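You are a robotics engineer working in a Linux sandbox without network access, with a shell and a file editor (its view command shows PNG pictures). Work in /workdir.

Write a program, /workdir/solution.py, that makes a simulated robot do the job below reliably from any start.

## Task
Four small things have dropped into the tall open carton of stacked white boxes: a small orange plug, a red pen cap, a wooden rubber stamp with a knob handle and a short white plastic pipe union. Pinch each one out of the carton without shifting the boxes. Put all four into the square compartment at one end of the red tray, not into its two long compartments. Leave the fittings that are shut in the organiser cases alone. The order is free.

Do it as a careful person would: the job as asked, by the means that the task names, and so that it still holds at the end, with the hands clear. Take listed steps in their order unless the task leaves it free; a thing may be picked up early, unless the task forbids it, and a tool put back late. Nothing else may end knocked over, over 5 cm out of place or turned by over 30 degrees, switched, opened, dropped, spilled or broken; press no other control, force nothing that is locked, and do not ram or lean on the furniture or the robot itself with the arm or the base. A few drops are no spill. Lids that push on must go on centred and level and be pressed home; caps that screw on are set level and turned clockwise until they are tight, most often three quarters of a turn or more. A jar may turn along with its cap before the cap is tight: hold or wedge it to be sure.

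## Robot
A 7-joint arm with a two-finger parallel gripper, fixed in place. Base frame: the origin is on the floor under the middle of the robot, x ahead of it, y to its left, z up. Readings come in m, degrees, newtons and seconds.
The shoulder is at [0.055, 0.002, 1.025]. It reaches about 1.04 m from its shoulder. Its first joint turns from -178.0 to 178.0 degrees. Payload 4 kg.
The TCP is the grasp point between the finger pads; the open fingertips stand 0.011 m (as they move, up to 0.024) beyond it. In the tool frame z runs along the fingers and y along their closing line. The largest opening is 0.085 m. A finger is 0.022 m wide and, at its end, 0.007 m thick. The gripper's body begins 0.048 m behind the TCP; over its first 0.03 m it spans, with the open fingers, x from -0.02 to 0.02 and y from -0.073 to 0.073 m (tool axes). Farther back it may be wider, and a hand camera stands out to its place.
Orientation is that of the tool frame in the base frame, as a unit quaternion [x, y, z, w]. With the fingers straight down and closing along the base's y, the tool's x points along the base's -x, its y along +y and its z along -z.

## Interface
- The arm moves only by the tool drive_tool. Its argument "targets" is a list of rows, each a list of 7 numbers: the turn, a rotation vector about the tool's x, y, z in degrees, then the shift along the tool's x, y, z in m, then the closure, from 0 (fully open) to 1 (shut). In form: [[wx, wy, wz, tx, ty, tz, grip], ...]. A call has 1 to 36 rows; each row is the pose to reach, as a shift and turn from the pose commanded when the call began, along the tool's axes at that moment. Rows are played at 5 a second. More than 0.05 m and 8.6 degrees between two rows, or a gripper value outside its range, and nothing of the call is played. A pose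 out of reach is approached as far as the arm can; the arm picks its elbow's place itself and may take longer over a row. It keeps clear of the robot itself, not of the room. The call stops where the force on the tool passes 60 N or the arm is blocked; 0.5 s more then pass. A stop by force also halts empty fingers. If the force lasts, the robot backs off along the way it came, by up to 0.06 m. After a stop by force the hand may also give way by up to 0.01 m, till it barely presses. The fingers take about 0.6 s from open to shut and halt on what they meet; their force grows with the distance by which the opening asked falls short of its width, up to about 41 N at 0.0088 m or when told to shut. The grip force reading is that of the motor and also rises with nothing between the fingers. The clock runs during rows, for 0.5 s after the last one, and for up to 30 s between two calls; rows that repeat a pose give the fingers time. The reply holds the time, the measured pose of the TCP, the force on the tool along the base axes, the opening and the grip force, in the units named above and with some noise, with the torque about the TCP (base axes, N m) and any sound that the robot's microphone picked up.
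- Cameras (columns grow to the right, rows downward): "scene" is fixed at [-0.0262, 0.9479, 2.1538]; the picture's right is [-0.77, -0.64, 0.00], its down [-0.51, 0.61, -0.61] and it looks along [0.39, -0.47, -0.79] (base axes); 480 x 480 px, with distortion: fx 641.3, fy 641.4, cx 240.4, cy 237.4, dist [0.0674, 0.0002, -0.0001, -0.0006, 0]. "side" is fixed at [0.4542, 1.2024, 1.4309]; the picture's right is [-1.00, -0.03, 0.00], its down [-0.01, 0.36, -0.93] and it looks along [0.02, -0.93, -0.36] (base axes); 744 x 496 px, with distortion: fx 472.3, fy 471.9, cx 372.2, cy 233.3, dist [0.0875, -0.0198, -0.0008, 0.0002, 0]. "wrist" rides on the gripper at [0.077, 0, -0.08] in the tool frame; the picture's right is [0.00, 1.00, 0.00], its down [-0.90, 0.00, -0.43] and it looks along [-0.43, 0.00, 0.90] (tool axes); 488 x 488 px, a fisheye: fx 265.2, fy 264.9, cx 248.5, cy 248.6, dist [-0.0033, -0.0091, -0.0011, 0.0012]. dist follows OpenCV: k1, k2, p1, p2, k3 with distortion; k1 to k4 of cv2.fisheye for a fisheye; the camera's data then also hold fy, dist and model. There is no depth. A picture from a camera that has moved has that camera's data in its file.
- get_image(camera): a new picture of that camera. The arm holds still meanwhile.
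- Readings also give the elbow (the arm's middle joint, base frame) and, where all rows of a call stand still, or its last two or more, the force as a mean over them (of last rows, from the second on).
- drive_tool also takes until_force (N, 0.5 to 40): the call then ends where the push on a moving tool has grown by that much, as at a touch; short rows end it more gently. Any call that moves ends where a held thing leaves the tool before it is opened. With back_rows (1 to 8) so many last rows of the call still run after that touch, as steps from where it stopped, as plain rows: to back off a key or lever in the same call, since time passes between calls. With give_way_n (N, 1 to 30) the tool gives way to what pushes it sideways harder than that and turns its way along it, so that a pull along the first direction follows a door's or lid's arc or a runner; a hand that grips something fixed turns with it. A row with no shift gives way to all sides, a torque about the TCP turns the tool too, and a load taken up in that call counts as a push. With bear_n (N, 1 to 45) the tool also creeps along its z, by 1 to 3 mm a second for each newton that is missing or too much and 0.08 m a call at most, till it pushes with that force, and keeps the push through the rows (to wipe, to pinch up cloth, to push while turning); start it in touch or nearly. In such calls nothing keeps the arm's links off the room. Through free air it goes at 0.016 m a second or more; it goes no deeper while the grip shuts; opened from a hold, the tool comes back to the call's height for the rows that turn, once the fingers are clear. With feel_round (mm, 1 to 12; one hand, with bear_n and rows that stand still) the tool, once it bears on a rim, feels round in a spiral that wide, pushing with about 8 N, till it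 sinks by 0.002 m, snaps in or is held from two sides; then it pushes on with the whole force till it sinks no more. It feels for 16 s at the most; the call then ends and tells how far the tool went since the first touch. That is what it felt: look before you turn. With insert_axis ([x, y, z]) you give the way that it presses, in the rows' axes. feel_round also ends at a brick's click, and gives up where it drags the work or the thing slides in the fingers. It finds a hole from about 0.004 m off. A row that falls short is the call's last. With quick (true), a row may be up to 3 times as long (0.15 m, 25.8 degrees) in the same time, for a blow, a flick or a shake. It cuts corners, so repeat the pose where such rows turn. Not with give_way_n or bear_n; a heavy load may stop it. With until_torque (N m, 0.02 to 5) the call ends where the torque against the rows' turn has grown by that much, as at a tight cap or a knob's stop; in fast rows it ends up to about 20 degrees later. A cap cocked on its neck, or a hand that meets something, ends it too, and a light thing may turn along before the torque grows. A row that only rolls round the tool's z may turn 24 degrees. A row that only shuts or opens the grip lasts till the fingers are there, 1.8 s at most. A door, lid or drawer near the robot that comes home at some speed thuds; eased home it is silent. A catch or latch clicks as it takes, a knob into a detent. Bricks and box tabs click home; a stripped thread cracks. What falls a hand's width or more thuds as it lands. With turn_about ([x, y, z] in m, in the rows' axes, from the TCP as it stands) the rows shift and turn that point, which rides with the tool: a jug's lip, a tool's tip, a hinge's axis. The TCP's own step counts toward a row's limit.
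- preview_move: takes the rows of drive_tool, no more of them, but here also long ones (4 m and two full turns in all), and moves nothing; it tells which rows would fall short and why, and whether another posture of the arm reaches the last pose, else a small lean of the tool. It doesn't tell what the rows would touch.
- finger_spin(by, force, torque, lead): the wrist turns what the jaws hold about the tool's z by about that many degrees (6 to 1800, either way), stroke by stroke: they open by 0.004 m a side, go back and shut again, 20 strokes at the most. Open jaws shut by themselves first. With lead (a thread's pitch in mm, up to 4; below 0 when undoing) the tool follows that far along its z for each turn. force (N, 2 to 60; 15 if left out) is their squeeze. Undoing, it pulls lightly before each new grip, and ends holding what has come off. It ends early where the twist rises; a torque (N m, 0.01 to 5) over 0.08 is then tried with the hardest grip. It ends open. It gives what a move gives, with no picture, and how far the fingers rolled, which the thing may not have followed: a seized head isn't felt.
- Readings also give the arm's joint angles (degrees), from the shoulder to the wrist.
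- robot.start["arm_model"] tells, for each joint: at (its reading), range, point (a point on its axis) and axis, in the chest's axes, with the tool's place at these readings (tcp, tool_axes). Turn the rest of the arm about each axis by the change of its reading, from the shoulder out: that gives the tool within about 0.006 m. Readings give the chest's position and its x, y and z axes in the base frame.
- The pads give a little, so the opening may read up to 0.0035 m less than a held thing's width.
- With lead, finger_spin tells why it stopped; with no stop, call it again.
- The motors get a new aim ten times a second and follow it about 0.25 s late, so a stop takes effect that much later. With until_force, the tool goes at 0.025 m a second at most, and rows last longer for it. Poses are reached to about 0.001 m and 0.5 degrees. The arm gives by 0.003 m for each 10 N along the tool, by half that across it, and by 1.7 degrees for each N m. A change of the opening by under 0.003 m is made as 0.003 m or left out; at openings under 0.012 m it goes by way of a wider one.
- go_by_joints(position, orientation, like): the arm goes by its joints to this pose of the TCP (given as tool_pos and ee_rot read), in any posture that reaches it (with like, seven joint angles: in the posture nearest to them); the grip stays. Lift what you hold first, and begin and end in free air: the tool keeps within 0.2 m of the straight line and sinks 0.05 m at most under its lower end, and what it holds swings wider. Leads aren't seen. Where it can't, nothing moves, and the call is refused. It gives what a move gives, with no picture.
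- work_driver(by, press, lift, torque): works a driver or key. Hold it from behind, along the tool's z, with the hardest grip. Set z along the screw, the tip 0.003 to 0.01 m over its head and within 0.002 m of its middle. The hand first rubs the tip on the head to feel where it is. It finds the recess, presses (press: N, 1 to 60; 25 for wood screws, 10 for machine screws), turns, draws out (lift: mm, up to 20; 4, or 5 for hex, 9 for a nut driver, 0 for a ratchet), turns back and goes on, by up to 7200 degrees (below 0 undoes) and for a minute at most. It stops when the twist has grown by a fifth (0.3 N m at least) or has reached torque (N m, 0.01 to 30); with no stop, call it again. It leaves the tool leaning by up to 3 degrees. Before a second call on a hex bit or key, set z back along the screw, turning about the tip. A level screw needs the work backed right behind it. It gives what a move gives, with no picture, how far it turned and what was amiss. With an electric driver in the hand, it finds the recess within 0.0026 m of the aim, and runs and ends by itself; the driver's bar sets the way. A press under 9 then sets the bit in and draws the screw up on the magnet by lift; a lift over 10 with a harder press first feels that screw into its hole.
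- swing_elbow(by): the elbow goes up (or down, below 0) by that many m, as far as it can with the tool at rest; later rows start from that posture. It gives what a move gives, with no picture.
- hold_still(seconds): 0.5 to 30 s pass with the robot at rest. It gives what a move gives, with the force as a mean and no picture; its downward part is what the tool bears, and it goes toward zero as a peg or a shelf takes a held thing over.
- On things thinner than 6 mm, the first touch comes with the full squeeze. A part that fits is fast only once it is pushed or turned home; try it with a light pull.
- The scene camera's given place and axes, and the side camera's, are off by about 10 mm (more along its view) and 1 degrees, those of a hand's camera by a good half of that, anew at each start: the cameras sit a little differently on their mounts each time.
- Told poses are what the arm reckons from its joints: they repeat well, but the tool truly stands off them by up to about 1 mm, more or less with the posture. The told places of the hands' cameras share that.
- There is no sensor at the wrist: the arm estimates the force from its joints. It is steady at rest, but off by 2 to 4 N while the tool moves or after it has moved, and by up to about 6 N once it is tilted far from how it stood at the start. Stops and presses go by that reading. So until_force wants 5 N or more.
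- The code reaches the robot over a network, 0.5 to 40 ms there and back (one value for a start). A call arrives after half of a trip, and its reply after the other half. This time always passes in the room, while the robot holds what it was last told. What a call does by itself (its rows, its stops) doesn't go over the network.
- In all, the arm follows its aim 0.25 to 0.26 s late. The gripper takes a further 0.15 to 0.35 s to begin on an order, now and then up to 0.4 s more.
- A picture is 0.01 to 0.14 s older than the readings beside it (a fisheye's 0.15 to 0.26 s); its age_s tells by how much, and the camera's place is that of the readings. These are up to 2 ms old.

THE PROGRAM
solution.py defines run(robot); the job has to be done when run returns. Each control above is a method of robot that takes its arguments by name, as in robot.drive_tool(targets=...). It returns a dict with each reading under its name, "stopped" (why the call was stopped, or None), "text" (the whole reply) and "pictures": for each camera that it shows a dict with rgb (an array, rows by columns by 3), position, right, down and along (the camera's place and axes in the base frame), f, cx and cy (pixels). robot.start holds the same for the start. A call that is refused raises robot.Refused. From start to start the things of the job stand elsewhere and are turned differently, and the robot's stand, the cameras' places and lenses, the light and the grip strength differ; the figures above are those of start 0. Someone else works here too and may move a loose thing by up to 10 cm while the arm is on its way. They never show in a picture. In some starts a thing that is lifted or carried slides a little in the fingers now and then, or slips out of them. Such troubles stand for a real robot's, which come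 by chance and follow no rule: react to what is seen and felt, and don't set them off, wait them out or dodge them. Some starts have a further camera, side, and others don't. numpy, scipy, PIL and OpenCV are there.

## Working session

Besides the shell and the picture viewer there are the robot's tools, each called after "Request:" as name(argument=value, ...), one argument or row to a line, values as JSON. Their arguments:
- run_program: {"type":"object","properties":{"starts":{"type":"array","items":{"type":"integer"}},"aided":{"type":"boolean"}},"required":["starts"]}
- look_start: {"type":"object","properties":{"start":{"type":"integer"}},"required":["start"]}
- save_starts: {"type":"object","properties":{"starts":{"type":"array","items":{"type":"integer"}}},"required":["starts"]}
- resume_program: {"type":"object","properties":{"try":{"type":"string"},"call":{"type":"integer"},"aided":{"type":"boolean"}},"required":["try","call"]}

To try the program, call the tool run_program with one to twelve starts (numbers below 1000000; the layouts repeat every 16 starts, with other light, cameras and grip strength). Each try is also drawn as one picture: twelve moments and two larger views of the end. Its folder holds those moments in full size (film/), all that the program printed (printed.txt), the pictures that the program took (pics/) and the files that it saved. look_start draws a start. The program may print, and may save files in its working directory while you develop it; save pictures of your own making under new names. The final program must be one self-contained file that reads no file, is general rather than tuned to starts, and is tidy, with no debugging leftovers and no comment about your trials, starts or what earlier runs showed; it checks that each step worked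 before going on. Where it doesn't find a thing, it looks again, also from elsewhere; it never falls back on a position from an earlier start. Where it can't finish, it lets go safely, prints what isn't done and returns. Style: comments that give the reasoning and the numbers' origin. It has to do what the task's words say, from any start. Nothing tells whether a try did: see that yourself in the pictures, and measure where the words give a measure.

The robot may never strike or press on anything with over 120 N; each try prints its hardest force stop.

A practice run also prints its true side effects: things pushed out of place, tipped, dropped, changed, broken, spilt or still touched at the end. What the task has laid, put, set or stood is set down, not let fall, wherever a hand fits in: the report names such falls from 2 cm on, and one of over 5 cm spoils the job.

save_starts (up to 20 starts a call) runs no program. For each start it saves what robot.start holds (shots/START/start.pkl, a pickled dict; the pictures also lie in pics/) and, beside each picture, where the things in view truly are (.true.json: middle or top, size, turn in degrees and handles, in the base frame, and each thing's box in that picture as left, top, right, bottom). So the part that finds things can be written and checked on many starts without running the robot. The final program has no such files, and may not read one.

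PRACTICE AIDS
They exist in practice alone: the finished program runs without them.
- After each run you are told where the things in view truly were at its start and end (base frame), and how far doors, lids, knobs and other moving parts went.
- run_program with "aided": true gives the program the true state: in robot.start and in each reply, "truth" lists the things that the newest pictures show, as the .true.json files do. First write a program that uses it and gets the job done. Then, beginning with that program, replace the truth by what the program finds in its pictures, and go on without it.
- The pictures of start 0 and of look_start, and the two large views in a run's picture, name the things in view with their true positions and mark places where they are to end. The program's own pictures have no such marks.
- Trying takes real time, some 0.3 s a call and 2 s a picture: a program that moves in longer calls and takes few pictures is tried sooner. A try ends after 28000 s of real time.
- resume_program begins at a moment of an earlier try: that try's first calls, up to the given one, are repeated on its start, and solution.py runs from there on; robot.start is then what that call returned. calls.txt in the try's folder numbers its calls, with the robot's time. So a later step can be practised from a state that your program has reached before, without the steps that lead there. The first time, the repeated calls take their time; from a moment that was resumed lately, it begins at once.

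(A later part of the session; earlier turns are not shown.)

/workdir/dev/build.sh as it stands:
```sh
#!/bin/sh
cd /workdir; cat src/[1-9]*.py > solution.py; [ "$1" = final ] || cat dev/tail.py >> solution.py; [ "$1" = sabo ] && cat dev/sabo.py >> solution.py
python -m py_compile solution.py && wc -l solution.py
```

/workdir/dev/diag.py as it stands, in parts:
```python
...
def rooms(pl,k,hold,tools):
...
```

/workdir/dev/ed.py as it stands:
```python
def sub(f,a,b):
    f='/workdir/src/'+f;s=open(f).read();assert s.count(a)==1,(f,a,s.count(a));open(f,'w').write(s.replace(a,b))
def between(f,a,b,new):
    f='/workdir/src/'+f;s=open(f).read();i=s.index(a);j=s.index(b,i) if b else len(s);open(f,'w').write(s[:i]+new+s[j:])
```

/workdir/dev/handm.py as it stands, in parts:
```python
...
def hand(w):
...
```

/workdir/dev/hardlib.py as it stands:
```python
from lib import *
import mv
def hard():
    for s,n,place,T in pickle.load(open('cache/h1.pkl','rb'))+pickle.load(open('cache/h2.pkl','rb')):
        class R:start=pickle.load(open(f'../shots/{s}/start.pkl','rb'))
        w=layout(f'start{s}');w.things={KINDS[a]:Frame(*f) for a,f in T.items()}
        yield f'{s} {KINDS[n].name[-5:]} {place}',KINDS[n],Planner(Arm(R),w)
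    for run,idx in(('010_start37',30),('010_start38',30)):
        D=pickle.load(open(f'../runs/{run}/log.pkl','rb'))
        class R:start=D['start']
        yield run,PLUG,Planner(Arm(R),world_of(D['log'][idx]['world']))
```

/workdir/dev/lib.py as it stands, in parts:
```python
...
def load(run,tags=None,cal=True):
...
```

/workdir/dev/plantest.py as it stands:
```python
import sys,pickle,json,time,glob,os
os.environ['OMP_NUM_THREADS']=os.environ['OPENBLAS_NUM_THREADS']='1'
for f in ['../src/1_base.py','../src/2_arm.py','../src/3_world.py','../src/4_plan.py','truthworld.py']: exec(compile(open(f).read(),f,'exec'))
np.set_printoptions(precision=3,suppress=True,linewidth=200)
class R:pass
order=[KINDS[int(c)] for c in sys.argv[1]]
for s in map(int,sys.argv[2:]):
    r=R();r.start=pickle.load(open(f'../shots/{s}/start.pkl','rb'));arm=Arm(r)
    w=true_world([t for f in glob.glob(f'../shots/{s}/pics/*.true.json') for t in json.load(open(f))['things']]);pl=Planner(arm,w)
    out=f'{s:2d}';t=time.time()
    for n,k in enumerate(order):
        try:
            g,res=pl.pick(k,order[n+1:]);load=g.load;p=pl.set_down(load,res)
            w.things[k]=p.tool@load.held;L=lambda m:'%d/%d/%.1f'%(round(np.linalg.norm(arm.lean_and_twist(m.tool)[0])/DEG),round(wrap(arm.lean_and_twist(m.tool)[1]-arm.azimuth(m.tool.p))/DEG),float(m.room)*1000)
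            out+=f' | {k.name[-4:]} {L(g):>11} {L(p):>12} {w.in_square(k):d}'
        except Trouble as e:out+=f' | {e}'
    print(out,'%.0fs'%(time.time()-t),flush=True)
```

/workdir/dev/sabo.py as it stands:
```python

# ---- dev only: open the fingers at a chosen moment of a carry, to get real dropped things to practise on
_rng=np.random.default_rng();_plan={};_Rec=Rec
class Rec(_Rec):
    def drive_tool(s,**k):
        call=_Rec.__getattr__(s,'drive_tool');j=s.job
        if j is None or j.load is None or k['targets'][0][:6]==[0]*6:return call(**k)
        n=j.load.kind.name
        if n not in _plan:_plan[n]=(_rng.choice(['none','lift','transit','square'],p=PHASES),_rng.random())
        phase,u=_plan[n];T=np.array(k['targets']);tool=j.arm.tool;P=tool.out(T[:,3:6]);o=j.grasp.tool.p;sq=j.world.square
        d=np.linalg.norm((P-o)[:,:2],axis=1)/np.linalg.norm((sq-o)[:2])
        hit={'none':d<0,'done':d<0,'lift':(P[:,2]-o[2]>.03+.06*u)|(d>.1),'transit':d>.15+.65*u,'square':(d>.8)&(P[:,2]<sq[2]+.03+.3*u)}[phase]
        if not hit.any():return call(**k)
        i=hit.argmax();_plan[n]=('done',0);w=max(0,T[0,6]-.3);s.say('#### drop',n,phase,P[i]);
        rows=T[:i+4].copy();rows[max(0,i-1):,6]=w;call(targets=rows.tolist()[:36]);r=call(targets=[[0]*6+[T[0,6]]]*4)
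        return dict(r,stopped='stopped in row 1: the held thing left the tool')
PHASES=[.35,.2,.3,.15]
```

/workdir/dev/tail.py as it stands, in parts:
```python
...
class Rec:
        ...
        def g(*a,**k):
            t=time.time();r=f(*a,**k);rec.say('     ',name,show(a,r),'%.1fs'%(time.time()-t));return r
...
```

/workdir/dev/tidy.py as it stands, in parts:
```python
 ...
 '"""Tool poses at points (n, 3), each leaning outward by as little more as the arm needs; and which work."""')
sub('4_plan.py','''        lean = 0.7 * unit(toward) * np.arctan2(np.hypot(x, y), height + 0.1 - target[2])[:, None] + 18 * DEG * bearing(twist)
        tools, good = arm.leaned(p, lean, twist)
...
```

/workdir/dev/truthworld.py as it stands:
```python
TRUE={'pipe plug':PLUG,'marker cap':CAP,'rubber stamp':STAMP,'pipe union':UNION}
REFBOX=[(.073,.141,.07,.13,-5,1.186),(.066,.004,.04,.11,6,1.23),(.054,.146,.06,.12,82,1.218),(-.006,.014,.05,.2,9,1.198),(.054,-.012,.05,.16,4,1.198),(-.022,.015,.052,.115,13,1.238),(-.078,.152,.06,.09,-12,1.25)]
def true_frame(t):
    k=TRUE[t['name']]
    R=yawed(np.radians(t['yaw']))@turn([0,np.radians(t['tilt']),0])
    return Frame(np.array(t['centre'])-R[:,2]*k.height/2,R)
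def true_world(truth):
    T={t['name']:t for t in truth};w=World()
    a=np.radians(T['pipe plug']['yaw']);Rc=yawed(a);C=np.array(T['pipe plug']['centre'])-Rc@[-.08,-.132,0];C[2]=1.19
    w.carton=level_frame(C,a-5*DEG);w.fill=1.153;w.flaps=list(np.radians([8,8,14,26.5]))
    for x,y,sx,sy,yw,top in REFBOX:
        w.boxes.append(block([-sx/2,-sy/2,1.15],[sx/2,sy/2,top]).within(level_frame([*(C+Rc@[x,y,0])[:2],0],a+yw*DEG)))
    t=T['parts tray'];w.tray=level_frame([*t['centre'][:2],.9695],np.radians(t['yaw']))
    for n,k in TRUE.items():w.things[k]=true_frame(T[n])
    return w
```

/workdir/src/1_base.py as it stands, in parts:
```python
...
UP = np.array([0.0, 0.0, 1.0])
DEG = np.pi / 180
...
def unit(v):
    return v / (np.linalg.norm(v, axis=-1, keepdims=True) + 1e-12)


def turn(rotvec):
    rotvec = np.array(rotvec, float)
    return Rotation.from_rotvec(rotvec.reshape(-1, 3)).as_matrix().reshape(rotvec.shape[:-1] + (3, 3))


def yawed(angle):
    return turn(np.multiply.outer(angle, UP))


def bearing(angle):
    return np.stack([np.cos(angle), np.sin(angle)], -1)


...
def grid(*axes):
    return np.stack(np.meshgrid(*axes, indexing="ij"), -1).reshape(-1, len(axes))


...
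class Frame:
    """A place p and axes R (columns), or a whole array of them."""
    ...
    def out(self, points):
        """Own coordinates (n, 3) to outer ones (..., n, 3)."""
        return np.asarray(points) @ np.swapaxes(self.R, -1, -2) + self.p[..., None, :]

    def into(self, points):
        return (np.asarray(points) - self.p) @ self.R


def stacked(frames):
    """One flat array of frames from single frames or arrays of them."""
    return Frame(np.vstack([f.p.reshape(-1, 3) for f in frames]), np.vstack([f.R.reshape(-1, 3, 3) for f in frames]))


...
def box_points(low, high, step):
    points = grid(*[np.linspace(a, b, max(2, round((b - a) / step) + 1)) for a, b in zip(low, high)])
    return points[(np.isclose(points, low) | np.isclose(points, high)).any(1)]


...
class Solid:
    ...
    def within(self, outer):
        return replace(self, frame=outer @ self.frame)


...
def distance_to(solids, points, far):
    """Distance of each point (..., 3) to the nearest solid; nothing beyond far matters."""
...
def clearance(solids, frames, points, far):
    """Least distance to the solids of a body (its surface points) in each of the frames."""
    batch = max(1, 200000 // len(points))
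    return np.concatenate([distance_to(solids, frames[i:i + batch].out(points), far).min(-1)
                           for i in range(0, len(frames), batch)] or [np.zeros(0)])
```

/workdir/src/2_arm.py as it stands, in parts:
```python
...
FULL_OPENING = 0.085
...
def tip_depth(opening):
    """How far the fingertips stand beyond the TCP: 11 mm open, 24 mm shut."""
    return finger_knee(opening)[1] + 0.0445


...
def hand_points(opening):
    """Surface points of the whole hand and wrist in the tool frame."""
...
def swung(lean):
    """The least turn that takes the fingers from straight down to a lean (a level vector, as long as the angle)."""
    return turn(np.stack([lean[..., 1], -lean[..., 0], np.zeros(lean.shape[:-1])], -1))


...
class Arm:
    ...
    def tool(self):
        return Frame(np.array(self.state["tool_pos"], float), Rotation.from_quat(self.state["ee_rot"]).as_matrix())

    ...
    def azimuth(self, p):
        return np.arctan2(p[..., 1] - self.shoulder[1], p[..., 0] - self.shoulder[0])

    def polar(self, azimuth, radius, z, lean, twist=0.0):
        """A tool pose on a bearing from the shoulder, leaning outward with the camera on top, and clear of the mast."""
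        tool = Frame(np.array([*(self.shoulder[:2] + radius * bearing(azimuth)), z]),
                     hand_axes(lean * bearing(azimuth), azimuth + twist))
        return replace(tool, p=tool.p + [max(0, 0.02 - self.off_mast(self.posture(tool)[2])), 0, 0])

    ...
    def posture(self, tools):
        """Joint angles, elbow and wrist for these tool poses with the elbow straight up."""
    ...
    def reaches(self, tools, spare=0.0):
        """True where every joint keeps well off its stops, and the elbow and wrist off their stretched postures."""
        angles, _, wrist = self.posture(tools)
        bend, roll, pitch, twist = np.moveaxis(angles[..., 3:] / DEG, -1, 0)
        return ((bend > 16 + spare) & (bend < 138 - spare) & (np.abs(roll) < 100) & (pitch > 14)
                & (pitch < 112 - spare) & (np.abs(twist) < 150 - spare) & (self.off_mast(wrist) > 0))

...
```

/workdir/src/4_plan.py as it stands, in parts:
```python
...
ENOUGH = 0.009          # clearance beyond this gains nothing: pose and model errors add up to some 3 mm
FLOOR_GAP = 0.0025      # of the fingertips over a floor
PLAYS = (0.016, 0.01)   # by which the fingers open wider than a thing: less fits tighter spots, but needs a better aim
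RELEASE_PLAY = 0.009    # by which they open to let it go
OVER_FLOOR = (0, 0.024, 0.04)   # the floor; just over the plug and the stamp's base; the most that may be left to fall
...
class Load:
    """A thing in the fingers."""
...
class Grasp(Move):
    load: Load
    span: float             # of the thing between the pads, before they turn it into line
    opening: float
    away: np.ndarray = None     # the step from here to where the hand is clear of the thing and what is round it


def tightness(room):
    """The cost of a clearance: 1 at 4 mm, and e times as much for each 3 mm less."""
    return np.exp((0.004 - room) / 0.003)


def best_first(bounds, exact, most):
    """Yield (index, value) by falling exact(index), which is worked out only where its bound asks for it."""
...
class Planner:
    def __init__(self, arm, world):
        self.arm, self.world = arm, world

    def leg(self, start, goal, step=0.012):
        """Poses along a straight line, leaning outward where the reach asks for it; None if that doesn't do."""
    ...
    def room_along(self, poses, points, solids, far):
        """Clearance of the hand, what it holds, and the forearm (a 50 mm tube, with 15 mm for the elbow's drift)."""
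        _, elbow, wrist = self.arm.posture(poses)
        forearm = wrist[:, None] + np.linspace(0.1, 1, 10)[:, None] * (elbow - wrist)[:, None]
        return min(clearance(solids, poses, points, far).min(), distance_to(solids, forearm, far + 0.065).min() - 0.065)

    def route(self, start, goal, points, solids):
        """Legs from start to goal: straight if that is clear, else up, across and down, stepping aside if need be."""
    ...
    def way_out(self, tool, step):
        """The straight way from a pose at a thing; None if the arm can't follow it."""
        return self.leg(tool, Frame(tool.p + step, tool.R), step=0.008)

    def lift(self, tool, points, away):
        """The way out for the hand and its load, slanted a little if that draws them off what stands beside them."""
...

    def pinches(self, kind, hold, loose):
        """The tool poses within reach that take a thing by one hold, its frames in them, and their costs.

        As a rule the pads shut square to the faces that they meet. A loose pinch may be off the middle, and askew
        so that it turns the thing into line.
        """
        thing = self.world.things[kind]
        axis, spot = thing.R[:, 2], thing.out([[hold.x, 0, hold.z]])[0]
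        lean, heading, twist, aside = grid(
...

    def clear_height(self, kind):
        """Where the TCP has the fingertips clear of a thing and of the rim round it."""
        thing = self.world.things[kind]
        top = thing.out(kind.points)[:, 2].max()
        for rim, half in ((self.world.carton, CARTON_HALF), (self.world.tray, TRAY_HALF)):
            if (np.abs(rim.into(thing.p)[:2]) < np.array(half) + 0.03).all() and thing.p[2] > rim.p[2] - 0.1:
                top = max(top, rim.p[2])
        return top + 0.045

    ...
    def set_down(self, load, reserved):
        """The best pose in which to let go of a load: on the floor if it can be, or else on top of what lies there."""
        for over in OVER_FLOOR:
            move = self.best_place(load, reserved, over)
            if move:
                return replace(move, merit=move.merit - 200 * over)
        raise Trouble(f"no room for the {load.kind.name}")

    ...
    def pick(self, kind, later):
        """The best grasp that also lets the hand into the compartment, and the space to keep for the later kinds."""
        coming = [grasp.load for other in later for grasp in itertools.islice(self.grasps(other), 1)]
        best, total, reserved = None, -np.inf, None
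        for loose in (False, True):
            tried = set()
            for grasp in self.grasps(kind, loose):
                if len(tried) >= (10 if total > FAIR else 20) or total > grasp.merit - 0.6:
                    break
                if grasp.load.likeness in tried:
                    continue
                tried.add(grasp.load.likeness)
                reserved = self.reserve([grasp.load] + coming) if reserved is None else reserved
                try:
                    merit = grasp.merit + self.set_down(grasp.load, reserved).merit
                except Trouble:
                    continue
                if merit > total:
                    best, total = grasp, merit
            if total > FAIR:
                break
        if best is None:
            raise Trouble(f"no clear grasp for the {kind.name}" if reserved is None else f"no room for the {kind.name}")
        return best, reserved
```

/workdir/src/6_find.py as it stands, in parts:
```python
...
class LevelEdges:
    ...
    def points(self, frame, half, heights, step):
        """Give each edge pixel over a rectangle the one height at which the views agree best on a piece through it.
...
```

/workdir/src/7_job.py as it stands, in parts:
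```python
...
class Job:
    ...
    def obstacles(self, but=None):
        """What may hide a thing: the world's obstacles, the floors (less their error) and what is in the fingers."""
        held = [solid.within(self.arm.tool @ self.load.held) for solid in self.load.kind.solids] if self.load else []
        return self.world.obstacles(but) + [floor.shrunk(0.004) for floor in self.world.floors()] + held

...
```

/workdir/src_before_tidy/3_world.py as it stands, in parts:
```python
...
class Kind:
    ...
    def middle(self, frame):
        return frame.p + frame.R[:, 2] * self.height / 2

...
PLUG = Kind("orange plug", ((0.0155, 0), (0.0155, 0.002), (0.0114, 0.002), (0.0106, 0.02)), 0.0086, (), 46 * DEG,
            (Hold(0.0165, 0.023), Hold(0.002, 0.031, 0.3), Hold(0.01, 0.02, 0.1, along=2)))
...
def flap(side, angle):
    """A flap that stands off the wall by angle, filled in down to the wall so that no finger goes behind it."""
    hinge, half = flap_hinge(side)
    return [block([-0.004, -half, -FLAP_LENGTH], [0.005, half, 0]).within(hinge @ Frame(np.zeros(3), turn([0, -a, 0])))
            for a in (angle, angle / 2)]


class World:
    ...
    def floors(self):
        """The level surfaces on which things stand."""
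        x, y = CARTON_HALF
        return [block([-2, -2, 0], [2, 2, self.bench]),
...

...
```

```bash
cd /workdir/dev; cat > e1.py <<'E'
from ed import *
between('4_plan.py','    def pinches(self, kind, hold, loose):','    def clear_height(self, kind):','''    def pinches(self, kind, hold, aims, slack):
        """The tool poses that take a thing by one hold, its frames in them, their costs, and their aims.

        An aim is a row of: the fingers' lean and its bearing, their twist from shutting square to the faces that they
        meet, and how far the held spot lies off the pads' middle and inside their tips. Aims that can't work drop out.
        """
        thing, (lean, heading, twist, aside, inside) = self.world.things[kind], aims.T
        axis, spot = thing.R[:, 2], thing.out([[hold.x, 0, hold.z]])[0]
        fingers = swung(lean[:, None] * bearing(heading)) @ -UP
        line = np.cross(fingers, UP if abs(axis[2]) > 0.98 else axis) if hold.along is None else thing.R[:, hold.along]
        across = unit(np.cross(line, fingers))
        axes = np.stack([across, np.cross(fingers, across), fingers], -1) @ yawed(twist)
        closing = axes[..., 1]
        if hold.along is None:
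            square = unit(closing - np.outer(closing @ axis, axis))
        else:
            square = unit(np.outer(closing @ line, line))
        skew = np.arccos(np.clip((closing * square).sum(1), -1, 1))
        offset = aside[:, None] * axes[..., 0] - (tip_depth(hold.width) - inside)[:, None] * fingers
        # To spare the floor (or the plug's flange) the hand is raised, as long as 3 mm of the pads still hold.
        floor = thing.out(kind.points)[:, 2].min() + (0.0025 if kind is PLUG and axis[2] > 0.9 else 0)
        tips = grid([-0.011, 0.011], np.array([-1, 1]) * (hold.width / 2 + 0.014), [tip_depth(hold.width - 0.003)])
        raised = np.maximum(floor + FLOOR_GAP - Frame(spot + offset, axes).out(tips)[..., 2].min(1), 0)
        offset += raised[:, None] * UP
        tools, off_middle = Frame(spot + offset, axes), np.abs((offset * axes[..., 0]).sum(1))
        usable = (self.arm.reaches(tools, spare=3) & (skew < slack) & (np.abs(closing[:, 2]) < 0.6)
                  & (inside + raised * fingers[:, 2] > 0.003) & (off_middle < 0.0085))
        behind = hand_points(FULL_OPENING)[hand_points(FULL_OPENING)[:, 2] < -0.06]
        usable[usable] = tools[usable].out(behind[::3])[..., 2].min(1) > floor + 0.01
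        # A pinch that is askew turns the thing into line. No wider part of the thing may come between the pads.
        squared = Frame(spot, turn(unit(np.cross(closing, square)) * skew[:, None])) @ Frame(offset, axes)
        pad = box_points([-0.011, hold.width / 2 + 0.001, -0.015], [0.011, hold.width / 2 + 0.002, tips[0, 2]], 0.0025)
        pads = np.vstack([pad, pad * [1, -1, 1]])
        usable[usable] = clearance(kind.solids, thing.inverse @ squared[usable], pads, 0.002) > 0
        # Better a hand that stands straight, with its last joint near the middle and its camera on the upper side.
        costs = (hold.cost + 0.3 * lean + 0.05 * np.abs(self.arm.posture(tools)[0][:, 6]) + 2 * skew
                 + 0.5 * np.maximum(-axes[:, 2, 0], 0) + 50 * (raised + off_middle + np.abs(inside - GRIP_DEPTH)))
        return tools[usable], squared[usable].inverse @ thing, costs[usable], aims[usable]

    def choices(self, kind, hold, aims, slack):
        """A grasp for each aim and each play of the fingers, with a rough clearance that may be below 0."""
        thing, solids, found = self.world.things[kind], self.world.obstacles(but=kind), []
        tools, held, costs, aims = self.pinches(kind, hold, aims, slack)
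        x, y, z = np.moveaxis((tools.inverse @ thing).out(kind.points), -1, 0)
        between = (np.abs(x) < 0.012) & (z < tip_depth(hold.width))
        spans = np.maximum(np.ceil((np.abs(y) * between).max(1, initial=0) * 1000 - 0.5) / 500, hold.width)
        for span, play in itertools.product(np.unique(spans[spans < FULL_OPENING - 0.004]), PLAYS):
            opening, picks = min(span + play, FULL_OPENING), np.flatnonzero(spans == span)
            # Ever more of the hand's points are tried on ever fewer poses.
            for every in (41, 5):
                room = clearance(solids, tools[picks], hand_points(opening)[::every], ENOUGH)
                best = np.argsort(costs[picks] + tightness(room))[:300]
                picks, room = picks[best[room[best] > -0.002]], room[best[room[best] > -0.002]]
            found += [Grasp(tools[i], r, -costs[i] - tightness(r) - tightness((opening - span) / 2),
                            Load(kind, held[i], hold.width, thing.R[2]), aims[i], span, opening)
                      for i, r in zip(picks, room)]
        return sorted(found, key=lambda grasp: -grasp.merit)

    def loose_choices(self, kind, hold):
        """For a thing that is hemmed in: aims at random, and then ever closer round the best of them."""
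        low, high = np.array([[0, -np.pi, -np.pi, -0.008, 0.005], [62 * DEG, np.pi, np.pi, 0.008, 0.014]])
        random = np.random.default_rng(self.searches)
        found = self.choices(kind, hold, random.uniform(low, high, (20000, 5)), kind.slack)
        for spread in (0.05, 0.03, 0.02) if found else ():
            aims = np.repeat([grasp.aim for grasp in found[:20]], 40, 0)
            aims += random.normal(0, spread, aims.shape) * (high - low) * [1.5, 0.6, 0.6, 3, 3]
            aims[:, [0, 3, 4]] = np.clip(aims, low, high)[:, [0, 3, 4]]
            found = sorted(found + self.choices(kind, hold, aims, kind.slack), key=lambda grasp: -grasp.merit)
        return found

    def grasps(self, kind, loose=False):
        """The clear grasps of a thing, best first. As a rule they are square and in the middle of the pads."""
        thing, solids = self.world.things[kind], self.world.obstacles(but=kind)
        own = [solid.within(thing) for solid in kind.solids]
        aims = grid(np.r_[0.5, 7, 13:53:3] * DEG, self.arm.azimuth(thing.p) + np.arange(36) * 10 * DEG, [0, np.pi], [0],
                    [GRIP_DEPTH])
        choices = [grasp for hold in kind.holds for grasp in
                   (self.loose_choices(kind, hold) if loose else self.choices(kind, hold, aims, 12 * DEG))
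                   if grasp.room > 0.001]

        def merit(index):
            grasp = choices[index]
            away, room = self.way_in(grasp.tool, hand_points(grasp.opening), self.clear_height(kind), solids, own)
            choices[index] = replace(grasp, room=room, away=away,
                                     merit=grasp.merit + tightness(grasp.room) - tightness(room))
            return -np.inf if away is None else choices[index].merit

        return (choices[index] for index, _ in best_first(np.array([grasp.merit for grasp in choices]), merit, 600))

    def way_in(self, tool, hand, height, solids, own):
        """The step back from a pose at a thing (own) up to a height, or None; and the room along it.

        The hand comes straight down if it can, or along its fingers, or else as slanted as it must, as under a flap.
        """
        def fit(poses, points, room):
            return (clearance(solids, poses, points, ENOUGH) > room) & (clearance(own, poses, points, 0.002) > 0.0005)

        need = max(0.001, clearance(solids, stacked([tool]), hand, ENOUGH)[0] / 2)
        if fit(stacked([tool]), hand, need)[0]:
            slants = [np.append(r * bearing(a), 1) for r, a in grid([0.3, 0.6, 1, 2], np.arange(12) * 30 * DEG)]
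            steps = (height - tool.p[2]) * np.vstack([UP, tool.R[:, 2] / tool.R[2, 2], *slants])
            for share in (0.15, 0.4, 1):
                steps = steps[fit(Frame(tool.p + share * steps, np.tile(tool.R, (len(steps), 1, 1))), hand[::5], need)]
            for away in steps[:4]:
                way = self.way_out(tool, away)
                if way is not None and fit(way, hand, need).all():
                    room = self.room_along(stacked([tool, way]), hand, solids, ENOUGH)
                    if room > need:
                        return away, room
        return None, 0

''')
sub('4_plan.py','''    load: Load
    span: float ''','''    load: Load
    aim: np.ndarray
    span: float ''')
sub('4_plan.py','''FLOOR_GAP = 0.0025      # of the fingertips over a floor
''','''FLOOR_GAP = 0.0025      # of the fingertips over a floor
GRIP_DEPTH = 0.011      # by which a held spot should lie inside the fingertips: half a pad's width
''')
sub('4_plan.py','''        self.arm, self.world = arm, world
''','''        self.arm, self.world = arm, world
        self.searches = 0       # so that a search that is made again tries other aims
''')
sub('4_plan.py','''        best, total, reserved = None, -np.inf, None
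''','''        best, total, reserved = None, -np.inf, None
        self.searches += 1
''')
E
python e1.py; cat > hard2.py <<'E'
from hardlib import *
for n,(name,k,pl) in enumerate(hard()):
    if n%2!=int(sys.argv[1]):continue
    t=time.time();w=pl.world;arm=pl.arm;g=None
    try:
        r='G';g,_=pl.pick(k,[]);hand=hand_points(g.opening);hover=pl.way_out(g.tool,g.away)[-1]
        r='W';top=arm.polar(arm.azimuth(w.tray.p),.5,1.3,25*DEG);pl.route(top,hover,hand,w.obstacles()+w.floors())
        r='O';del w.things[k];body=np.vstack([hand_points(round(g.load.width,3)),g.load.body]);up=pl.lift(g.tool,body,g.away)[-1]
        p=pl.set_down(g.load,[]);over=pl.way_out(p.tool,.137*UP)[-1];pl.route(up,over,body,w.obstacles()+w.floors());r=f'{float(g.room)*1000:.0f}/{float(p.room)*1000:.0f}'
    except Trouble as e:r='R' if 'no room' in str(e) else r
    print(name,r,'%.0fs'%(time.time()-t),flush=True)
E
(timeout 570 python hard2.py 0 > /tmp/l1 2>&1 & timeout 570 python hard2.py 1 > /tmp/l2 2>&1; wait); cat /tmp/l1 /tmp/l2 | sort -k3,3 -k2,2 | paste - - - -
```

```text
010_start38 1/7 10s	010_start37 5/8 12s	0  plug bench G 0s	0  plug bench G 1s
1  plug bench 9/9 3s	13  plug bench G 2s	7  plug bench G 2s	8  plug bench G 6s
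9  plug bench G 4s	1 stamp bench 2/3 5s	13 stamp bench G 2s	5 stamp bench G 4s
9 stamp bench G 2s	0 union bench G 1s	2 union bench 1/1 14s	2 union bench 3/5 9s
8 union bench 2/5 7s	8 union bench G 2s	9 union bench G 7s	0 n cap bench G 0s
0 n cap carton G 0s	0 n cap carton G 0s	0 n cap tray G 1s	0 n cap tray G 3s
0 n cap tray G 3s	1 n cap bench 4/4 5s	1 n cap carton G 0s	1 n cap tray G 0s
13 n cap bench G 5s	13 n cap carton 5/4 1s	13 n cap carton G 0s	13 n cap tray G 4s
2 n cap bench G 5s	2 n cap carton 2/5 2s	2 n cap carton G 0s	2 n cap tray G 1s
5 n cap tray 6/7 3s	5 n cap tray G 1s	5 n cap tray G 2s	7 n cap bench W 8s
7 n cap tray G 3s	8 n cap bench G 3s	8 n cap bench G 3s	8 n cap carton 2/9 9s
8 n cap tray G 2s	9 n cap bench 2/4 1s	9 n cap bench G 3s	9 n cap bench G 5s
9 n cap carton G 0s	9 n cap tray 3/6 4s	9 n cap tray G 0s	2  plug carton G 0s
8 union carton 4/6 20s	0  plug tray G 3s	0  plug tray G 5s	1  plug tray 4/9 2s
13  plug tray 4/6 16s	2  plug tray 7/9 3s	5  plug tray 4/9 3s	5  plug tray G 1s
8  plug tray 7/9 3s	9  plug tray 1/9 4s	0 stamp tray 2/3 5s	0 stamp tray G 2s
2 stamp tray 4/9 6s	7 stamp tray 2/6 6s	0 union tray G 1s	1 union tray G 1s
1 union tray G 2s	1 union tray G 2s	13 union tray G 2s	5 union tray G 3s
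5 union tray G 4s	7 union tray G 3s	8 union tray G 1s	8 union tray G 3s
9 union tray G 1s			
```

```bash
cd /workdir/dev; cat > hard3.py <<'E'
from hardlib import *
import collections
def way_in(self, tool, hand, height, solids, own):
        def fit(poses, points, room):
            return (clearance(solids, poses, points, ENOUGH) > room) & (clearance(own, poses, points, 0.002) > 0.0005)
        c=clearance(solids, stacked([tool]), hand, ENOUGH)[0];need = max(0.001, c / 2)
        if not fit(stacked([tool]), hand, need)[0]:C['static' if c<=.001 else 'own']+=1;return None,0
        slants = [np.append(r * bearing(a), 1) for r, a in grid([0.3, 0.6, 1, 2], np.arange(12) * 30 * DEG)]
        steps = (height - tool.p[2]) * np.vstack([UP, tool.R[:, 2] / tool.R[2, 2], *slants])
        for share in (0.15, 0.4, 1):
            steps = steps[fit(Frame(tool.p + share * steps, np.tile(tool.R, (len(steps), 1, 1))), hand[::5], need)]
            if not len(steps):C[share]+=1;return None,0
        why='reach'
        for away in steps[:4]:
            way = self.way_out(tool, away)
            if way is not None:
                why='exact'
                if fit(way, hand, need).all():
                    why='arm';room = self.room_along(stacked([tool, way]), hand, solids, ENOUGH)
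                    if room > need:C['ok']+=1;return away, room
        C[why]+=1;return None, 0
Planner.way_in=way_in
for n,(name,k,pl) in enumerate(hard()):
    if n%2!=int(sys.argv[1]):continue
    C=collections.Counter();g=next(pl.grasps(k,True),None);w=pl.world;m=k.middle(w.things[k])
    if g is None and C:print(name,dict(C),'carton',w.carton.into(m).round(2)[:2],'tray',w.tray.into(m).round(2)[:2],flush=True)
E
(timeout 570 python hard3.py 0 > /tmp/l1 2>&1 & timeout 570 python hard3.py 1 > /tmp/l2 2>&1; wait); cat /tmp/l1 /tmp/l2 | sort -k3,3 -k2,2
```

```text
0  plug bench {'static': 172} carton [-0.19 -0.3 ] tray [ 0.15 -0.1 ]
13  plug bench {'static': 540} carton [ 0.03 -0.26] tray [-0.11 -0.12]
7  plug bench {'static': 597, 1: 2, 0.4: 1} carton [-0.03 -0.25] tray [0.03 0.2 ]
8  plug bench {'static': 330, 'exact': 250, 1: 20} carton [-0.01 -0.3 ] tray [-0.01  0.12]
13 stamp bench {'static': 596, 'exact': 4} carton [-0.14 -0.29] tray [ 0.06 -0.14]
5 stamp bench {'static': 600} carton [ 0.06 -0.3 ] tray [0.12 0.15]
9 stamp bench {'static': 600} carton [-0.17 -0.25] tray [-0.1   0.21]
8 union bench {'static': 1} carton [-0.03 -0.25] tray [-0.04  0.17]
9 union bench {'static': 513, 'exact': 86, 1: 1} carton [ 0.01 -0.3 ] tray [0.08 0.16]
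0 n cap tray {'static': 39} carton [-0.04 -0.33] tray [ 0.02 -0.03]
0 n cap tray {'static': 599, 'exact': 1} carton [ 0.04 -0.3 ] tray [-0.07 -0.04]
0 n cap tray {'static': 600} carton [ 0.06 -0.31] tray [-0.09 -0.03]
13 n cap tray {'static': 525, 'exact': 75} carton [ 0.1  -0.31] tray [-0.16 -0.05]
2 n cap bench {'static': 385, 'arm': 215} carton [-0.2  -0.33] tray [ 0.16 -0.13]
2 n cap tray {'static': 159} carton [-0.07 -0.42] tray [ 0.03 -0.03]
5 n cap tray {'static': 26} carton [-0.03 -0.48] tray [ 0.01 -0.02]
7 n cap tray {'static': 600} carton [-0.03 -0.42] tray [0.03 0.04]
8 n cap bench {'static': 549, 1: 34, 'exact': 17} carton [-0.01 -0.31] tray [-0.01  0.11]
8 n cap bench {'static': 600} carton [-0.13 -0.3 ] tray [-0.13  0.11]
8 n cap tray {'static': 107} carton [ 0.01 -0.47] tray [ 0.03 -0.04]
9 n cap bench {'static': 444, 'exact': 122, 1: 34} carton [ 0.04 -0.32] tray [0.1  0.13]
9 n cap bench {'static': 590, 'exact': 8, 1: 2} carton [-0.04 -0.27] tray [0.03 0.19]
9 n cap tray {'static': 1} carton [-0.18 -0.51] tray [-0.13 -0.04]
0  plug tray {'static': 300, 0.4: 188, 1: 18, 'exact': 94} carton [-0.03 -0.33] tray [ 0.01 -0.04]
0  plug tray {'static': 471, 'exact': 110, 0.4: 19} carton [ 0.04 -0.29] tray [-0.07 -0.05]
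0 stamp tray {'static': 568, 0.4: 2} carton [ 0.07 -0.3 ] tray [-0.1  -0.03]
1 union tray {'static': 600} carton [-0.06 -0.5 ] tray [-0.01 -0.04]
5 union tray {'static': 600} carton [-0.06 -0.42] tray [-0.    0.04]
5 union tray {'static': 600} carton [-0.13 -0.5 ] tray [-0.09 -0.04]
7 union tray {'static': 6} carton [-0.17 -0.44] tray [-0.12  0.03]
8 union tray {'static': 600} carton [-0.14 -0.44] tray [-0.12 -0.03]
9 union tray {'static': 138} carton [-0.15 -0.5 ] tray [-0.11 -0.04]
```

```bash
cd /workdir/dev; cat > e2.py <<'E'
from ed import *
sub('4_plan.py','''    def choices(self, kind, hold, aims, slack):
        """A grasp for each aim and each play of the fingers, with a rough clearance that may be below 0."""
''','''    def choices(self, kind, hold, aims, slack, sieves):
        """Grasps for the aims and each play of the fingers, best first, with a rough clearance that may be below 0.

        Each sieve tries every so-manyth of the hand's points, and passes on the best so many poses.
        """
''')
sub('4_plan.py','''            # Ever more of the hand's points are tried on ever fewer poses.
            for every in (41, 5):
                room = clearance(solids, tools[picks], hand_points(opening)[::every], ENOUGH)
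                best = np.argsort(costs[picks] + tightness(room))[:300]
''','''            for every, most in sieves:
                room = clearance(solids, tools[picks], hand_points(opening)[::every], ENOUGH)
                best = np.argsort(costs[picks] + tightness(room))[:most]
''')
sub('4_plan.py','''        random = np.random.default_rng(self.searches)
        found = self.choices(kind, hold, random.uniform(low, high, (20000, 5)), kind.slack)
''','''        random, sieves = np.random.default_rng(self.searches), ((41, 600), (5, 100), (1, 100))
        found = self.choices(kind, hold, random.uniform(low, high, (20000, 5)), kind.slack, sieves)
''')
sub('4_plan.py','''            found = sorted(found + self.choices(kind, hold, aims, kind.slack), key=lambda grasp: -grasp.merit)
''','''            found = sorted(found + self.choices(kind, hold, aims, kind.slack, sieves), key=lambda grasp: -grasp.merit)
''')
sub('4_plan.py','''        choices = [grasp for hold in kind.holds for grasp in
                   (self.loose_choices(kind, hold) if loose else self.choices(kind, hold, aims, 12 * DEG))
                   if grasp.room > 0.001]
''','''        choices = []
        for hold in kind.holds:
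            found = (self.loose_choices(kind, hold) if loose
                     else self.choices(kind, hold, aims, 12 * DEG, ((41, 1000), (5, 1000))))
            choices += [grasp for grasp in found if grasp.room > 0.001]
''')
between('4_plan.py','''        def fit(poses, points, room):''','''    def clear_height''','''        def rooms(poses, points):
            return clearance(solids, poses, points, ENOUGH) * (clearance(own, poses, points, 0.002) > 0.0005)

        slants = [np.append(r * bearing(a), 1) for r, a in grid([0.3, 0.6, 1, 2], np.arange(12) * 30 * DEG)]
        steps = (height - tool.p[2]) * np.vstack([UP, tool.R[:, 2] / tool.R[2, 2], *slants])
        best, there = (None, 0.001), rooms(stacked([tool]), hand)[0]
        rough = np.full(len(steps), 0.6 * there)
        for tried in (slice(0, 1), slice(1, None)):
            for share in (0.1, 0.25, 0.5, 0.75, 1):
                left = np.arange(len(steps))[tried][rough[tried] > 0.001]
                poses = Frame(tool.p + share * steps[left], np.tile(tool.R, (len(left), 1, 1)))
                rough[left] = np.minimum(rough[left], rooms(poses, hand[::5]))
            for index in np.arange(len(steps))[tried][np.argsort(-rough[tried], kind="stable")[:4]]:
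                way = self.way_out(tool, steps[index]) if rough[index] > best[1] else None
                if way is not None and rooms(way, hand).min() > 0:
                    best = max(best, (steps[index], min(there, self.room_along(way, hand, solids, ENOUGH))), key=lambda item: item[1])
            if best[1] > 0.6 * there:
                break
        return best

''')
E
python e2.py; (timeout 570 python hard2.py 0 > /tmp/l1 2>&1 & timeout 570 python hard2.py 1 > /tmp/l2 2>&1; wait); cat /tmp/l1 /tmp/l2 | sort -k3,3 -k2,2 | paste - - - -; cat /tmp/l1 /tmp/l2 | grep -c /;python -c "
from lib import *;print(len(hand_points(.04)))"
```

```text
010_start37 5/7 13s	010_start38 G 1s	0  plug bench G 0s	0  plug bench G 0s
1  plug bench 9/8 3s	13  plug bench G 1s	7  plug bench 2/6 14s	8  plug bench 3/9 13s
9  plug bench W 22s	1 stamp bench W 23s	13 stamp bench G 1s	5 stamp bench W 11s
9 stamp bench G 3s	0 union bench G 1s	2 union bench 5/6 24s	2 union bench 5/8 16s
8 union bench 3/6 6s	8 union bench G 1s	9 union bench 1/8 23s	0 n cap bench G 0s
0 n cap carton G 0s	0 n cap carton G 0s	0 n cap tray G 1s	0 n cap tray G 1s
0 n cap tray G 2s	1 n cap bench 5/7 20s	1 n cap carton G 0s	1 n cap tray G 0s
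13 n cap bench 1/2 17s	13 n cap carton G 0s	13 n cap carton G 0s	13 n cap tray G 2s
2 n cap bench 9/6 8s	2 n cap carton 2/1 1s	2 n cap carton G 0s	2 n cap tray G 1s
5 n cap tray 6/7 2s	5 n cap tray G 1s	5 n cap tray G 1s	7 n cap bench W 14s
7 n cap tray G 3s	8 n cap bench G 1s	8 n cap bench G 7s	8 n cap carton 3/9 4s
8 n cap tray G 1s	9 n cap bench 7/5 24s	9 n cap bench G 0s	9 n cap bench W 11s
9 n cap carton G 0s	9 n cap tray 4/6 3s	9 n cap tray G 0s	2  plug carton G 0s
8 union carton 5/9 15s	0  plug tray 2/6 12s	0  plug tray G 9s	1  plug tray 5/8 1s
13  plug tray 6/9 2s	2  plug tray 7/8 1s	5  plug tray 4/9 2s	5  plug tray G 0s
8  plug tray 6/9 3s	9  plug tray 2/9 3s	0 stamp tray 2/5 2s	0 stamp tray G 2s
2 stamp tray 4/9 2s	7 stamp tray 2/6 3s	0 union tray G 1s	1 union tray G 1s
1 union tray G 1s	1 union tray G 1s	13 union tray G 1s	5 union tray G 1s
5 union tray G 2s	7 union tray G 3s	8 union tray G 1s	8 union tray G 1s
9 union tray G 1s			
27
1350
```

```bash
cd /workdir/dev; grep -n "def choices" -A 45 ../src/4_plan.py | head -70; cat > e3.py <<'E'
from ed import *
between('4_plan.py','    def choices(self','    def way_in(','''    def choices(self, kind, hold, aims, slack, sieves):
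        """Grasps for the aims and each play of the fingers, best first, with a rough clearance that may be below 0.

        Each sieve tries every so-manyth of the hand's points, and passes on the best so many poses.
        """
        thing, solids, found = self.world.things[kind], self.world.obstacles(but=kind), []
        tools, held, costs, aims = self.pinches(kind, hold, aims, slack)
        x, y, z = np.moveaxis((tools.inverse @ thing).out(kind.points), -1, 0)
        between = (np.abs(x) < 0.012) & (z < tip_depth(hold.width))
        spans = np.maximum(np.ceil((np.abs(y) * between).max(1, initial=0) * 1000 - 0.5) / 500, hold.width)
        for span, play in itertools.product(np.unique(spans[spans < FULL_OPENING - 0.004]), PLAYS):
            opening, picks = min(span + play, FULL_OPENING), np.flatnonzero(spans == span)
            for every, most in sieves:
                gaps = distance_to(solids, tools[picks].out(hand_points(opening)[::every]), ENOUGH)
                # Among poses that collide, those are better that do so at fewer points.
                totals = costs[picks] + tightness(np.maximum(gaps.min(1), 0)) + (gaps < 0.001).sum(1) * every / 5
                best = np.argsort(totals)[:most]
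                picks, totals, rooms = picks[best], totals[best], gaps.min(1)[best]
            found += [Grasp(tools[i], room, -total - tightness((opening - span) / 2),
                            Load(kind, held[i], hold.width, thing.R[2]), aims[i], span, opening)
                      for i, room, total in zip(picks, rooms, totals)]
        return sorted(found, key=lambda grasp: -grasp.merit)

    def loose_choices(self, kind, hold):
        """For a thing that is hemmed in: aims at random, and then ever closer round the best of them."""
        low, high = np.array([[0, -np.pi, -np.pi, -0.008, 0.005], [62 * DEG, np.pi, np.pi, 0.008, 0.014]])
        random, sieves = np.random.default_rng(self.searches), ((41, 300), (5, 40), (1, 40))
        found = self.choices(kind, hold, random.uniform(low, high, (20000, 5)), kind.slack, sieves)
        for spread in (1, 0.7, 0.5, 0.3) if found else ():
            aims = np.repeat([grasp.aim for grasp in found[:20]], 40, 0)
            aims += random.normal(0, spread, aims.shape) * [5 * DEG, 12 * DEG, 10 * DEG, 0.003, 0.002]
            aims[:, [0, 3, 4]] = np.clip(aims, low, high)[:, [0, 3, 4]]
            found = sorted(found + self.choices(kind, hold, aims, kind.slack, sieves), key=lambda grasp: -grasp.merit)
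        return found

    def grasps(self, kind, loose=False):
        """The clear grasps of a thing, best first. As a rule they are square and in the middle of the pads."""
        thing, solids, choices = self.world.things[kind], self.world.obstacles(but=kind), []
        own = [solid.within(thing) for solid in kind.solids]
        aims = grid(np.r_[0.5, 7, 13:53:3] * DEG, self.arm.azimuth(thing.p) + np.arange(36) * 10 * DEG, [0, np.pi], [0],
                    [GRIP_DEPTH])
        for hold in kind.holds:
            found = (self.loose_choices(kind, hold) if loose
                     else self.choices(kind, hold, aims, 12 * DEG, ((41, 1000), (5, 1000))))
            choices += [grasp for grasp in found if grasp.room > 0.001]

        def merit(index):
            grasp = choices[index]
            away, room = self.way_in(grasp.tool, hand_points(grasp.opening), self.clear_height(kind), solids, own)
            choices[index] = replace(grasp, room=room, away=away,
                                     merit=grasp.merit + tightness(grasp.room) - tightness(room))
            return -np.inf if away is None else choices[index].merit

        return (choices[index] for index, _ in best_first(np.array([grasp.merit for grasp in choices]), merit, 600))

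''')
E
python e3.py; (timeout 570 python hard2.py 0 > /tmp/l1 2>&1 & timeout 570 python hard2.py 1 > /tmp/l2 2>&1; wait); cat /tmp/l1 /tmp/l2 | sort -k3,3 -k2,2 | paste - - - -; cat /tmp/l1 /tmp/l2 | grep -c /
```

```text
245:    def choices(self, kind, hold, aims, slack, sieves):
246-        """Grasps for the aims and each play of the fingers, best first, with a rough clearance that may be below 0.
247-
248-        Each sieve tries every so-manyth of the hand's points, and passes on the best so many poses.
249-        """
250-        thing, solids, found = self.world.things[kind], self.world.obstacles(but=kind), []
251-        tools, held, costs, aims = self.pinches(kind, hold, aims, slack)
252-        x, y, z = np.moveaxis((tools.inverse @ thing).out(kind.points), -1, 0)
253-        between = (np.abs(x) < 0.012) & (z < tip_depth(hold.width))
254-        spans = np.maximum(np.ceil((np.abs(y) * between).max(1, initial=0) * 1000 - 0.5) / 500, hold.width)
255-        for span, play in itertools.product(np.unique(spans[spans < FULL_OPENING - 0.004]), PLAYS):
256-            opening, picks = min(span + play, FULL_OPENING), np.flatnonzero(spans == span)
257-            for every, most in sieves:
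258-                room = clearance(solids, tools[picks], hand_points(opening)[::every], ENOUGH)
259-                best = np.argsort(costs[picks] + tightness(room))[:most]
260-                picks, room = picks[best[room[best] > -0.002]], room[best[room[best] > -0.002]]
261-            found += [Grasp(tools[i], r, -costs[i] - tightness(r) - tightness((opening - span) / 2),
262-                            Load(kind, held[i], hold.width, thing.R[2]), aims[i], span, opening)
263-                      for i, r in zip(picks, room)]
264-        return sorted(found, key=lambda grasp: -grasp.merit)
265-
266-    def loose_choices(self, kind, hold):
267-        """For a thing that is hemmed in: aims at random, and then ever closer round the best of them."""
268-        low, high = np.array([[0, -np.pi, -np.pi, -0.008, 0.005], [62 * DEG, np.pi, np.pi, 0.008, 0.014]])
269-        random, sieves = np.random.default_rng(self.searches), ((41, 600), (5, 100), (1, 100))
270-        found = self.choices(kind, hold, random.uniform(low, high, (20000, 5)), kind.slack, sieves)
271-        for spread in (0.05, 0.03, 0.02) if found else ():
272-            aims = np.repeat([grasp.aim for grasp in found[:20]], 40, 0)
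273-            aims += random.normal(0, spread, aims.shape) * (high - low) * [1.5, 0.6, 0.6, 3, 3]
274-            aims[:, [0, 3, 4]] = np.clip(aims, low, high)[:, [0, 3, 4]]
275-            found = sorted(found + self.choices(kind, hold, aims, kind.slack, sieves), key=lambda grasp: -grasp.merit)
276-        return found
277-
278-    def grasps(self, kind, loose=False):
279-        """The clear grasps of a thing, best first. As a rule they are square and in the middle of the pads."""
280-        thing, solids = self.world.things[kind], self.world.obstacles(but=kind)
281-        own = [solid.within(thing) for solid in kind.solids]
282-        aims = grid(np.r_[0.5, 7, 13:53:3] * DEG, self.arm.azimuth(thing.p) + np.arange(36) * 10 * DEG, [0, np.pi], [0],
283-                    [GRIP_DEPTH])
284-        choices = []
285-        for hold in kind.holds:
286-            found = (self.loose_choices(kind, hold) if loose
287-                     else self.choices(kind, hold, aims, 12 * DEG, ((41, 1000), (5, 1000))))
288-            choices += [grasp for grasp in found if grasp.room > 0.001]
289-
290-        def merit(index):
010_start37 5/9 11s	010_start38 G 1s	0  plug bench G 1s	0  plug bench G 1s
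1  plug bench 9/9 2s	13  plug bench G 3s	7  plug bench W 10s	8  plug bench 2/7 11s
9  plug bench W 18s	1 stamp bench W 24s	13 stamp bench G 3s	5 stamp bench W 8s
9 stamp bench G 4s	0 union bench G 7s	2 union bench 4/6 24s	2 union bench 6/7 18s
8 union bench 2/3 8s	8 union bench 3/6 11s	9 union bench 1/8 23s	0 n cap bench G 1s
0 n cap carton G 1s	0 n cap carton G 2s	0 n cap tray G 4s	0 n cap tray G 4s
0 n cap tray G 5s	1 n cap bench 6/6 21s	1 n cap carton G 2s	1 n cap tray G 1s
13 n cap bench 1/2 17s	13 n cap carton 6/4 3s	13 n cap carton G 2s	13 n cap tray G 6s
2 n cap bench 8/6 10s	2 n cap carton 2/8 2s	2 n cap carton G 2s	2 n cap tray G 3s
5 n cap tray 6/7 3s	5 n cap tray G 4s	5 n cap tray G 4s	7 n cap bench 2/5 15s
7 n cap tray G 3s	8 n cap bench G 10s	8 n cap bench G 3s	8 n cap carton 2/9 5s
8 n cap tray G 3s	9 n cap bench 3/2 2s	9 n cap bench 6/5 23s	9 n cap bench W 13s
9 n cap carton G 2s	9 n cap tray 4/6 5s	9 n cap tray G 2s	2  plug carton G 0s
8 union carton 4/6 18s	0  plug tray 2/7 12s	0  plug tray G 4s	1  plug tray 5/9 2s
13  plug tray 4/9 2s	2  plug tray 6/7 1s	5  plug tray 4/9 4s	5  plug tray G 2s
8  plug tray 6/9 2s	9  plug tray 2/9 3s	0 stamp tray 2/3 6s	0 stamp tray G 5s
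2 stamp tray 4/9 4s	7 stamp tray 2/8 5s	0 union tray G 6s	1 union tray G 4s
1 union tray G 5s	1 union tray G 5s	13 union tray G 7s	5 union tray G 5s
5 union tray G 7s	7 union tray G 6s	8 union tray G 5s	8 union tray G 5s
9 union tray G 4s			
30
```

```bash
cd /workdir/dev; (python plantest.py 0123 0 1 2 3 4 5 6 7 > /tmp/l1 2>&1 & python plantest.py 0123 8 9 10 11 12 13 14 15 > /tmp/l2 2>&1; wait); cat /tmp/l1 /tmp/l2; sed -i 's/^PHASES=.*/PHASES=[.1,.25,.65,0]/' sabo.py; ./build.sh sabo
```

```text
 0 | plug    19/0/9.0    19/39/6.9 1 |  cap    16/0/9.0   16/-17/5.3 1 | tamp   13/10/9.0    13/-4/3.2 1 | nion    31/0/9.0     31/6/7.4 1 5s
 1 | plug    22/0/9.0     7/-8/7.0 1 |  cap    13/0/9.0     13/1/9.0 1 | tamp    13/0/9.0    13/63/7.9 1 | nion   37/20/9.0  37/-114/8.3 1 8s
 2 | plug    13/0/9.0   13/-30/4.5 1 |  cap     7/0/9.0    7/-11/9.0 1 | tamp     7/0/9.0    7/-57/8.1 1 | nion   34/30/9.0    34/64/7.7 1 6s
 3 | plug    28/0/9.0     13/1/7.3 1 |  cap    13/0/9.0    13/-9/9.0 1 | tamp    13/0/9.0    13/73/8.4 1 | nion   46/30/5.0  46/-105/7.6 1 10s
 4 | plug    28/0/9.0   13/141/7.6 1 |  cap    13/0/9.0   13/-45/8.8 1 | tamp  13/-30/9.0   13/-79/6.9 1 | nion   40/10/9.0    40/31/7.0 1 10s
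 5 | plug     7/0/9.0    8/-19/7.5 1 |  cap    13/0/9.0   13/-36/8.9 1 | tamp    22/0/9.0    22/84/8.2 1 | nion    28/0/9.0  28/-113/8.9 1 12s
 6 | plug    22/0/9.0      7/5/8.2 1 |  cap    13/0/9.0   13/135/8.8 1 | tamp     7/0/9.0    7/-89/7.5 1 | nion    34/0/8.9   34/-94/9.0 1 9s
 7 | plug    13/0/9.0   13/-59/5.6 1 |  cap    13/0/9.0   13/124/9.0 1 | tamp    25/0/9.0    25/69/7.7 1 | nion    34/0/9.0  34/-114/8.3 1 10s
 8 | plug    13/0/9.0    2/-29/7.5 1 |  cap     7/0/9.0    7/-25/9.0 1 | tamp     7/0/9.0     7/53/8.5 1 | nion    28/0/9.0    28/37/9.0 1 11s
 9 | plug  19/140/9.0     19/8/5.1 1 |  cap     7/0/9.0    7/-11/9.0 1 | tamp     7/0/9.0    7/-67/9.0 1 | nion   34/10/7.8   34/-89/8.4 1 13s
10 | plug    22/0/9.0    7/-28/8.4 1 |  cap    13/0/9.0   13/-25/9.0 1 | tamp     7/0/9.0     7/45/8.4 1 | nion   34/10/9.0   34/-95/8.4 1 10s
11 | plug    22/0/9.0   22/-42/4.1 1 |  cap   13/20/9.0   13/-45/8.6 1 | tamp  13/-40/9.0   13/-25/6.5 1 | nion    37/0/9.0    37/23/6.2 1 8s
12 | plug    19/0/9.0    4/-11/6.9 1 |  cap     7/0/9.0     7/-9/9.0 1 | tamp     7/0/9.0   7/-111/8.9 1 | nion    34/0/9.0    34/67/9.0 1 10s
13 | plug    22/0/9.0   22/-39/7.6 1 |  cap    13/0/9.0     13/0/9.0 1 | tamp    19/0/9.0    19/20/5.0 1 | nion    34/0/9.0   34/-50/1.8 1 4s
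14 | plug    13/0/9.0    2/-13/7.5 1 |  cap     7/0/9.0    7/-11/9.0 1 | tamp     7/0/9.0   7/-112/8.9 1 | nion    28/0/9.0    28/55/9.0 1 12s
15 | plug    28/0/9.0   13/-17/6.8 1 |  cap    13/0/9.0    13/-7/9.0 1 | tamp    13/0/9.0    13/58/9.0 1 | nion    37/0/9.0   37/-98/7.4 1 8s
2173 solution.py
```

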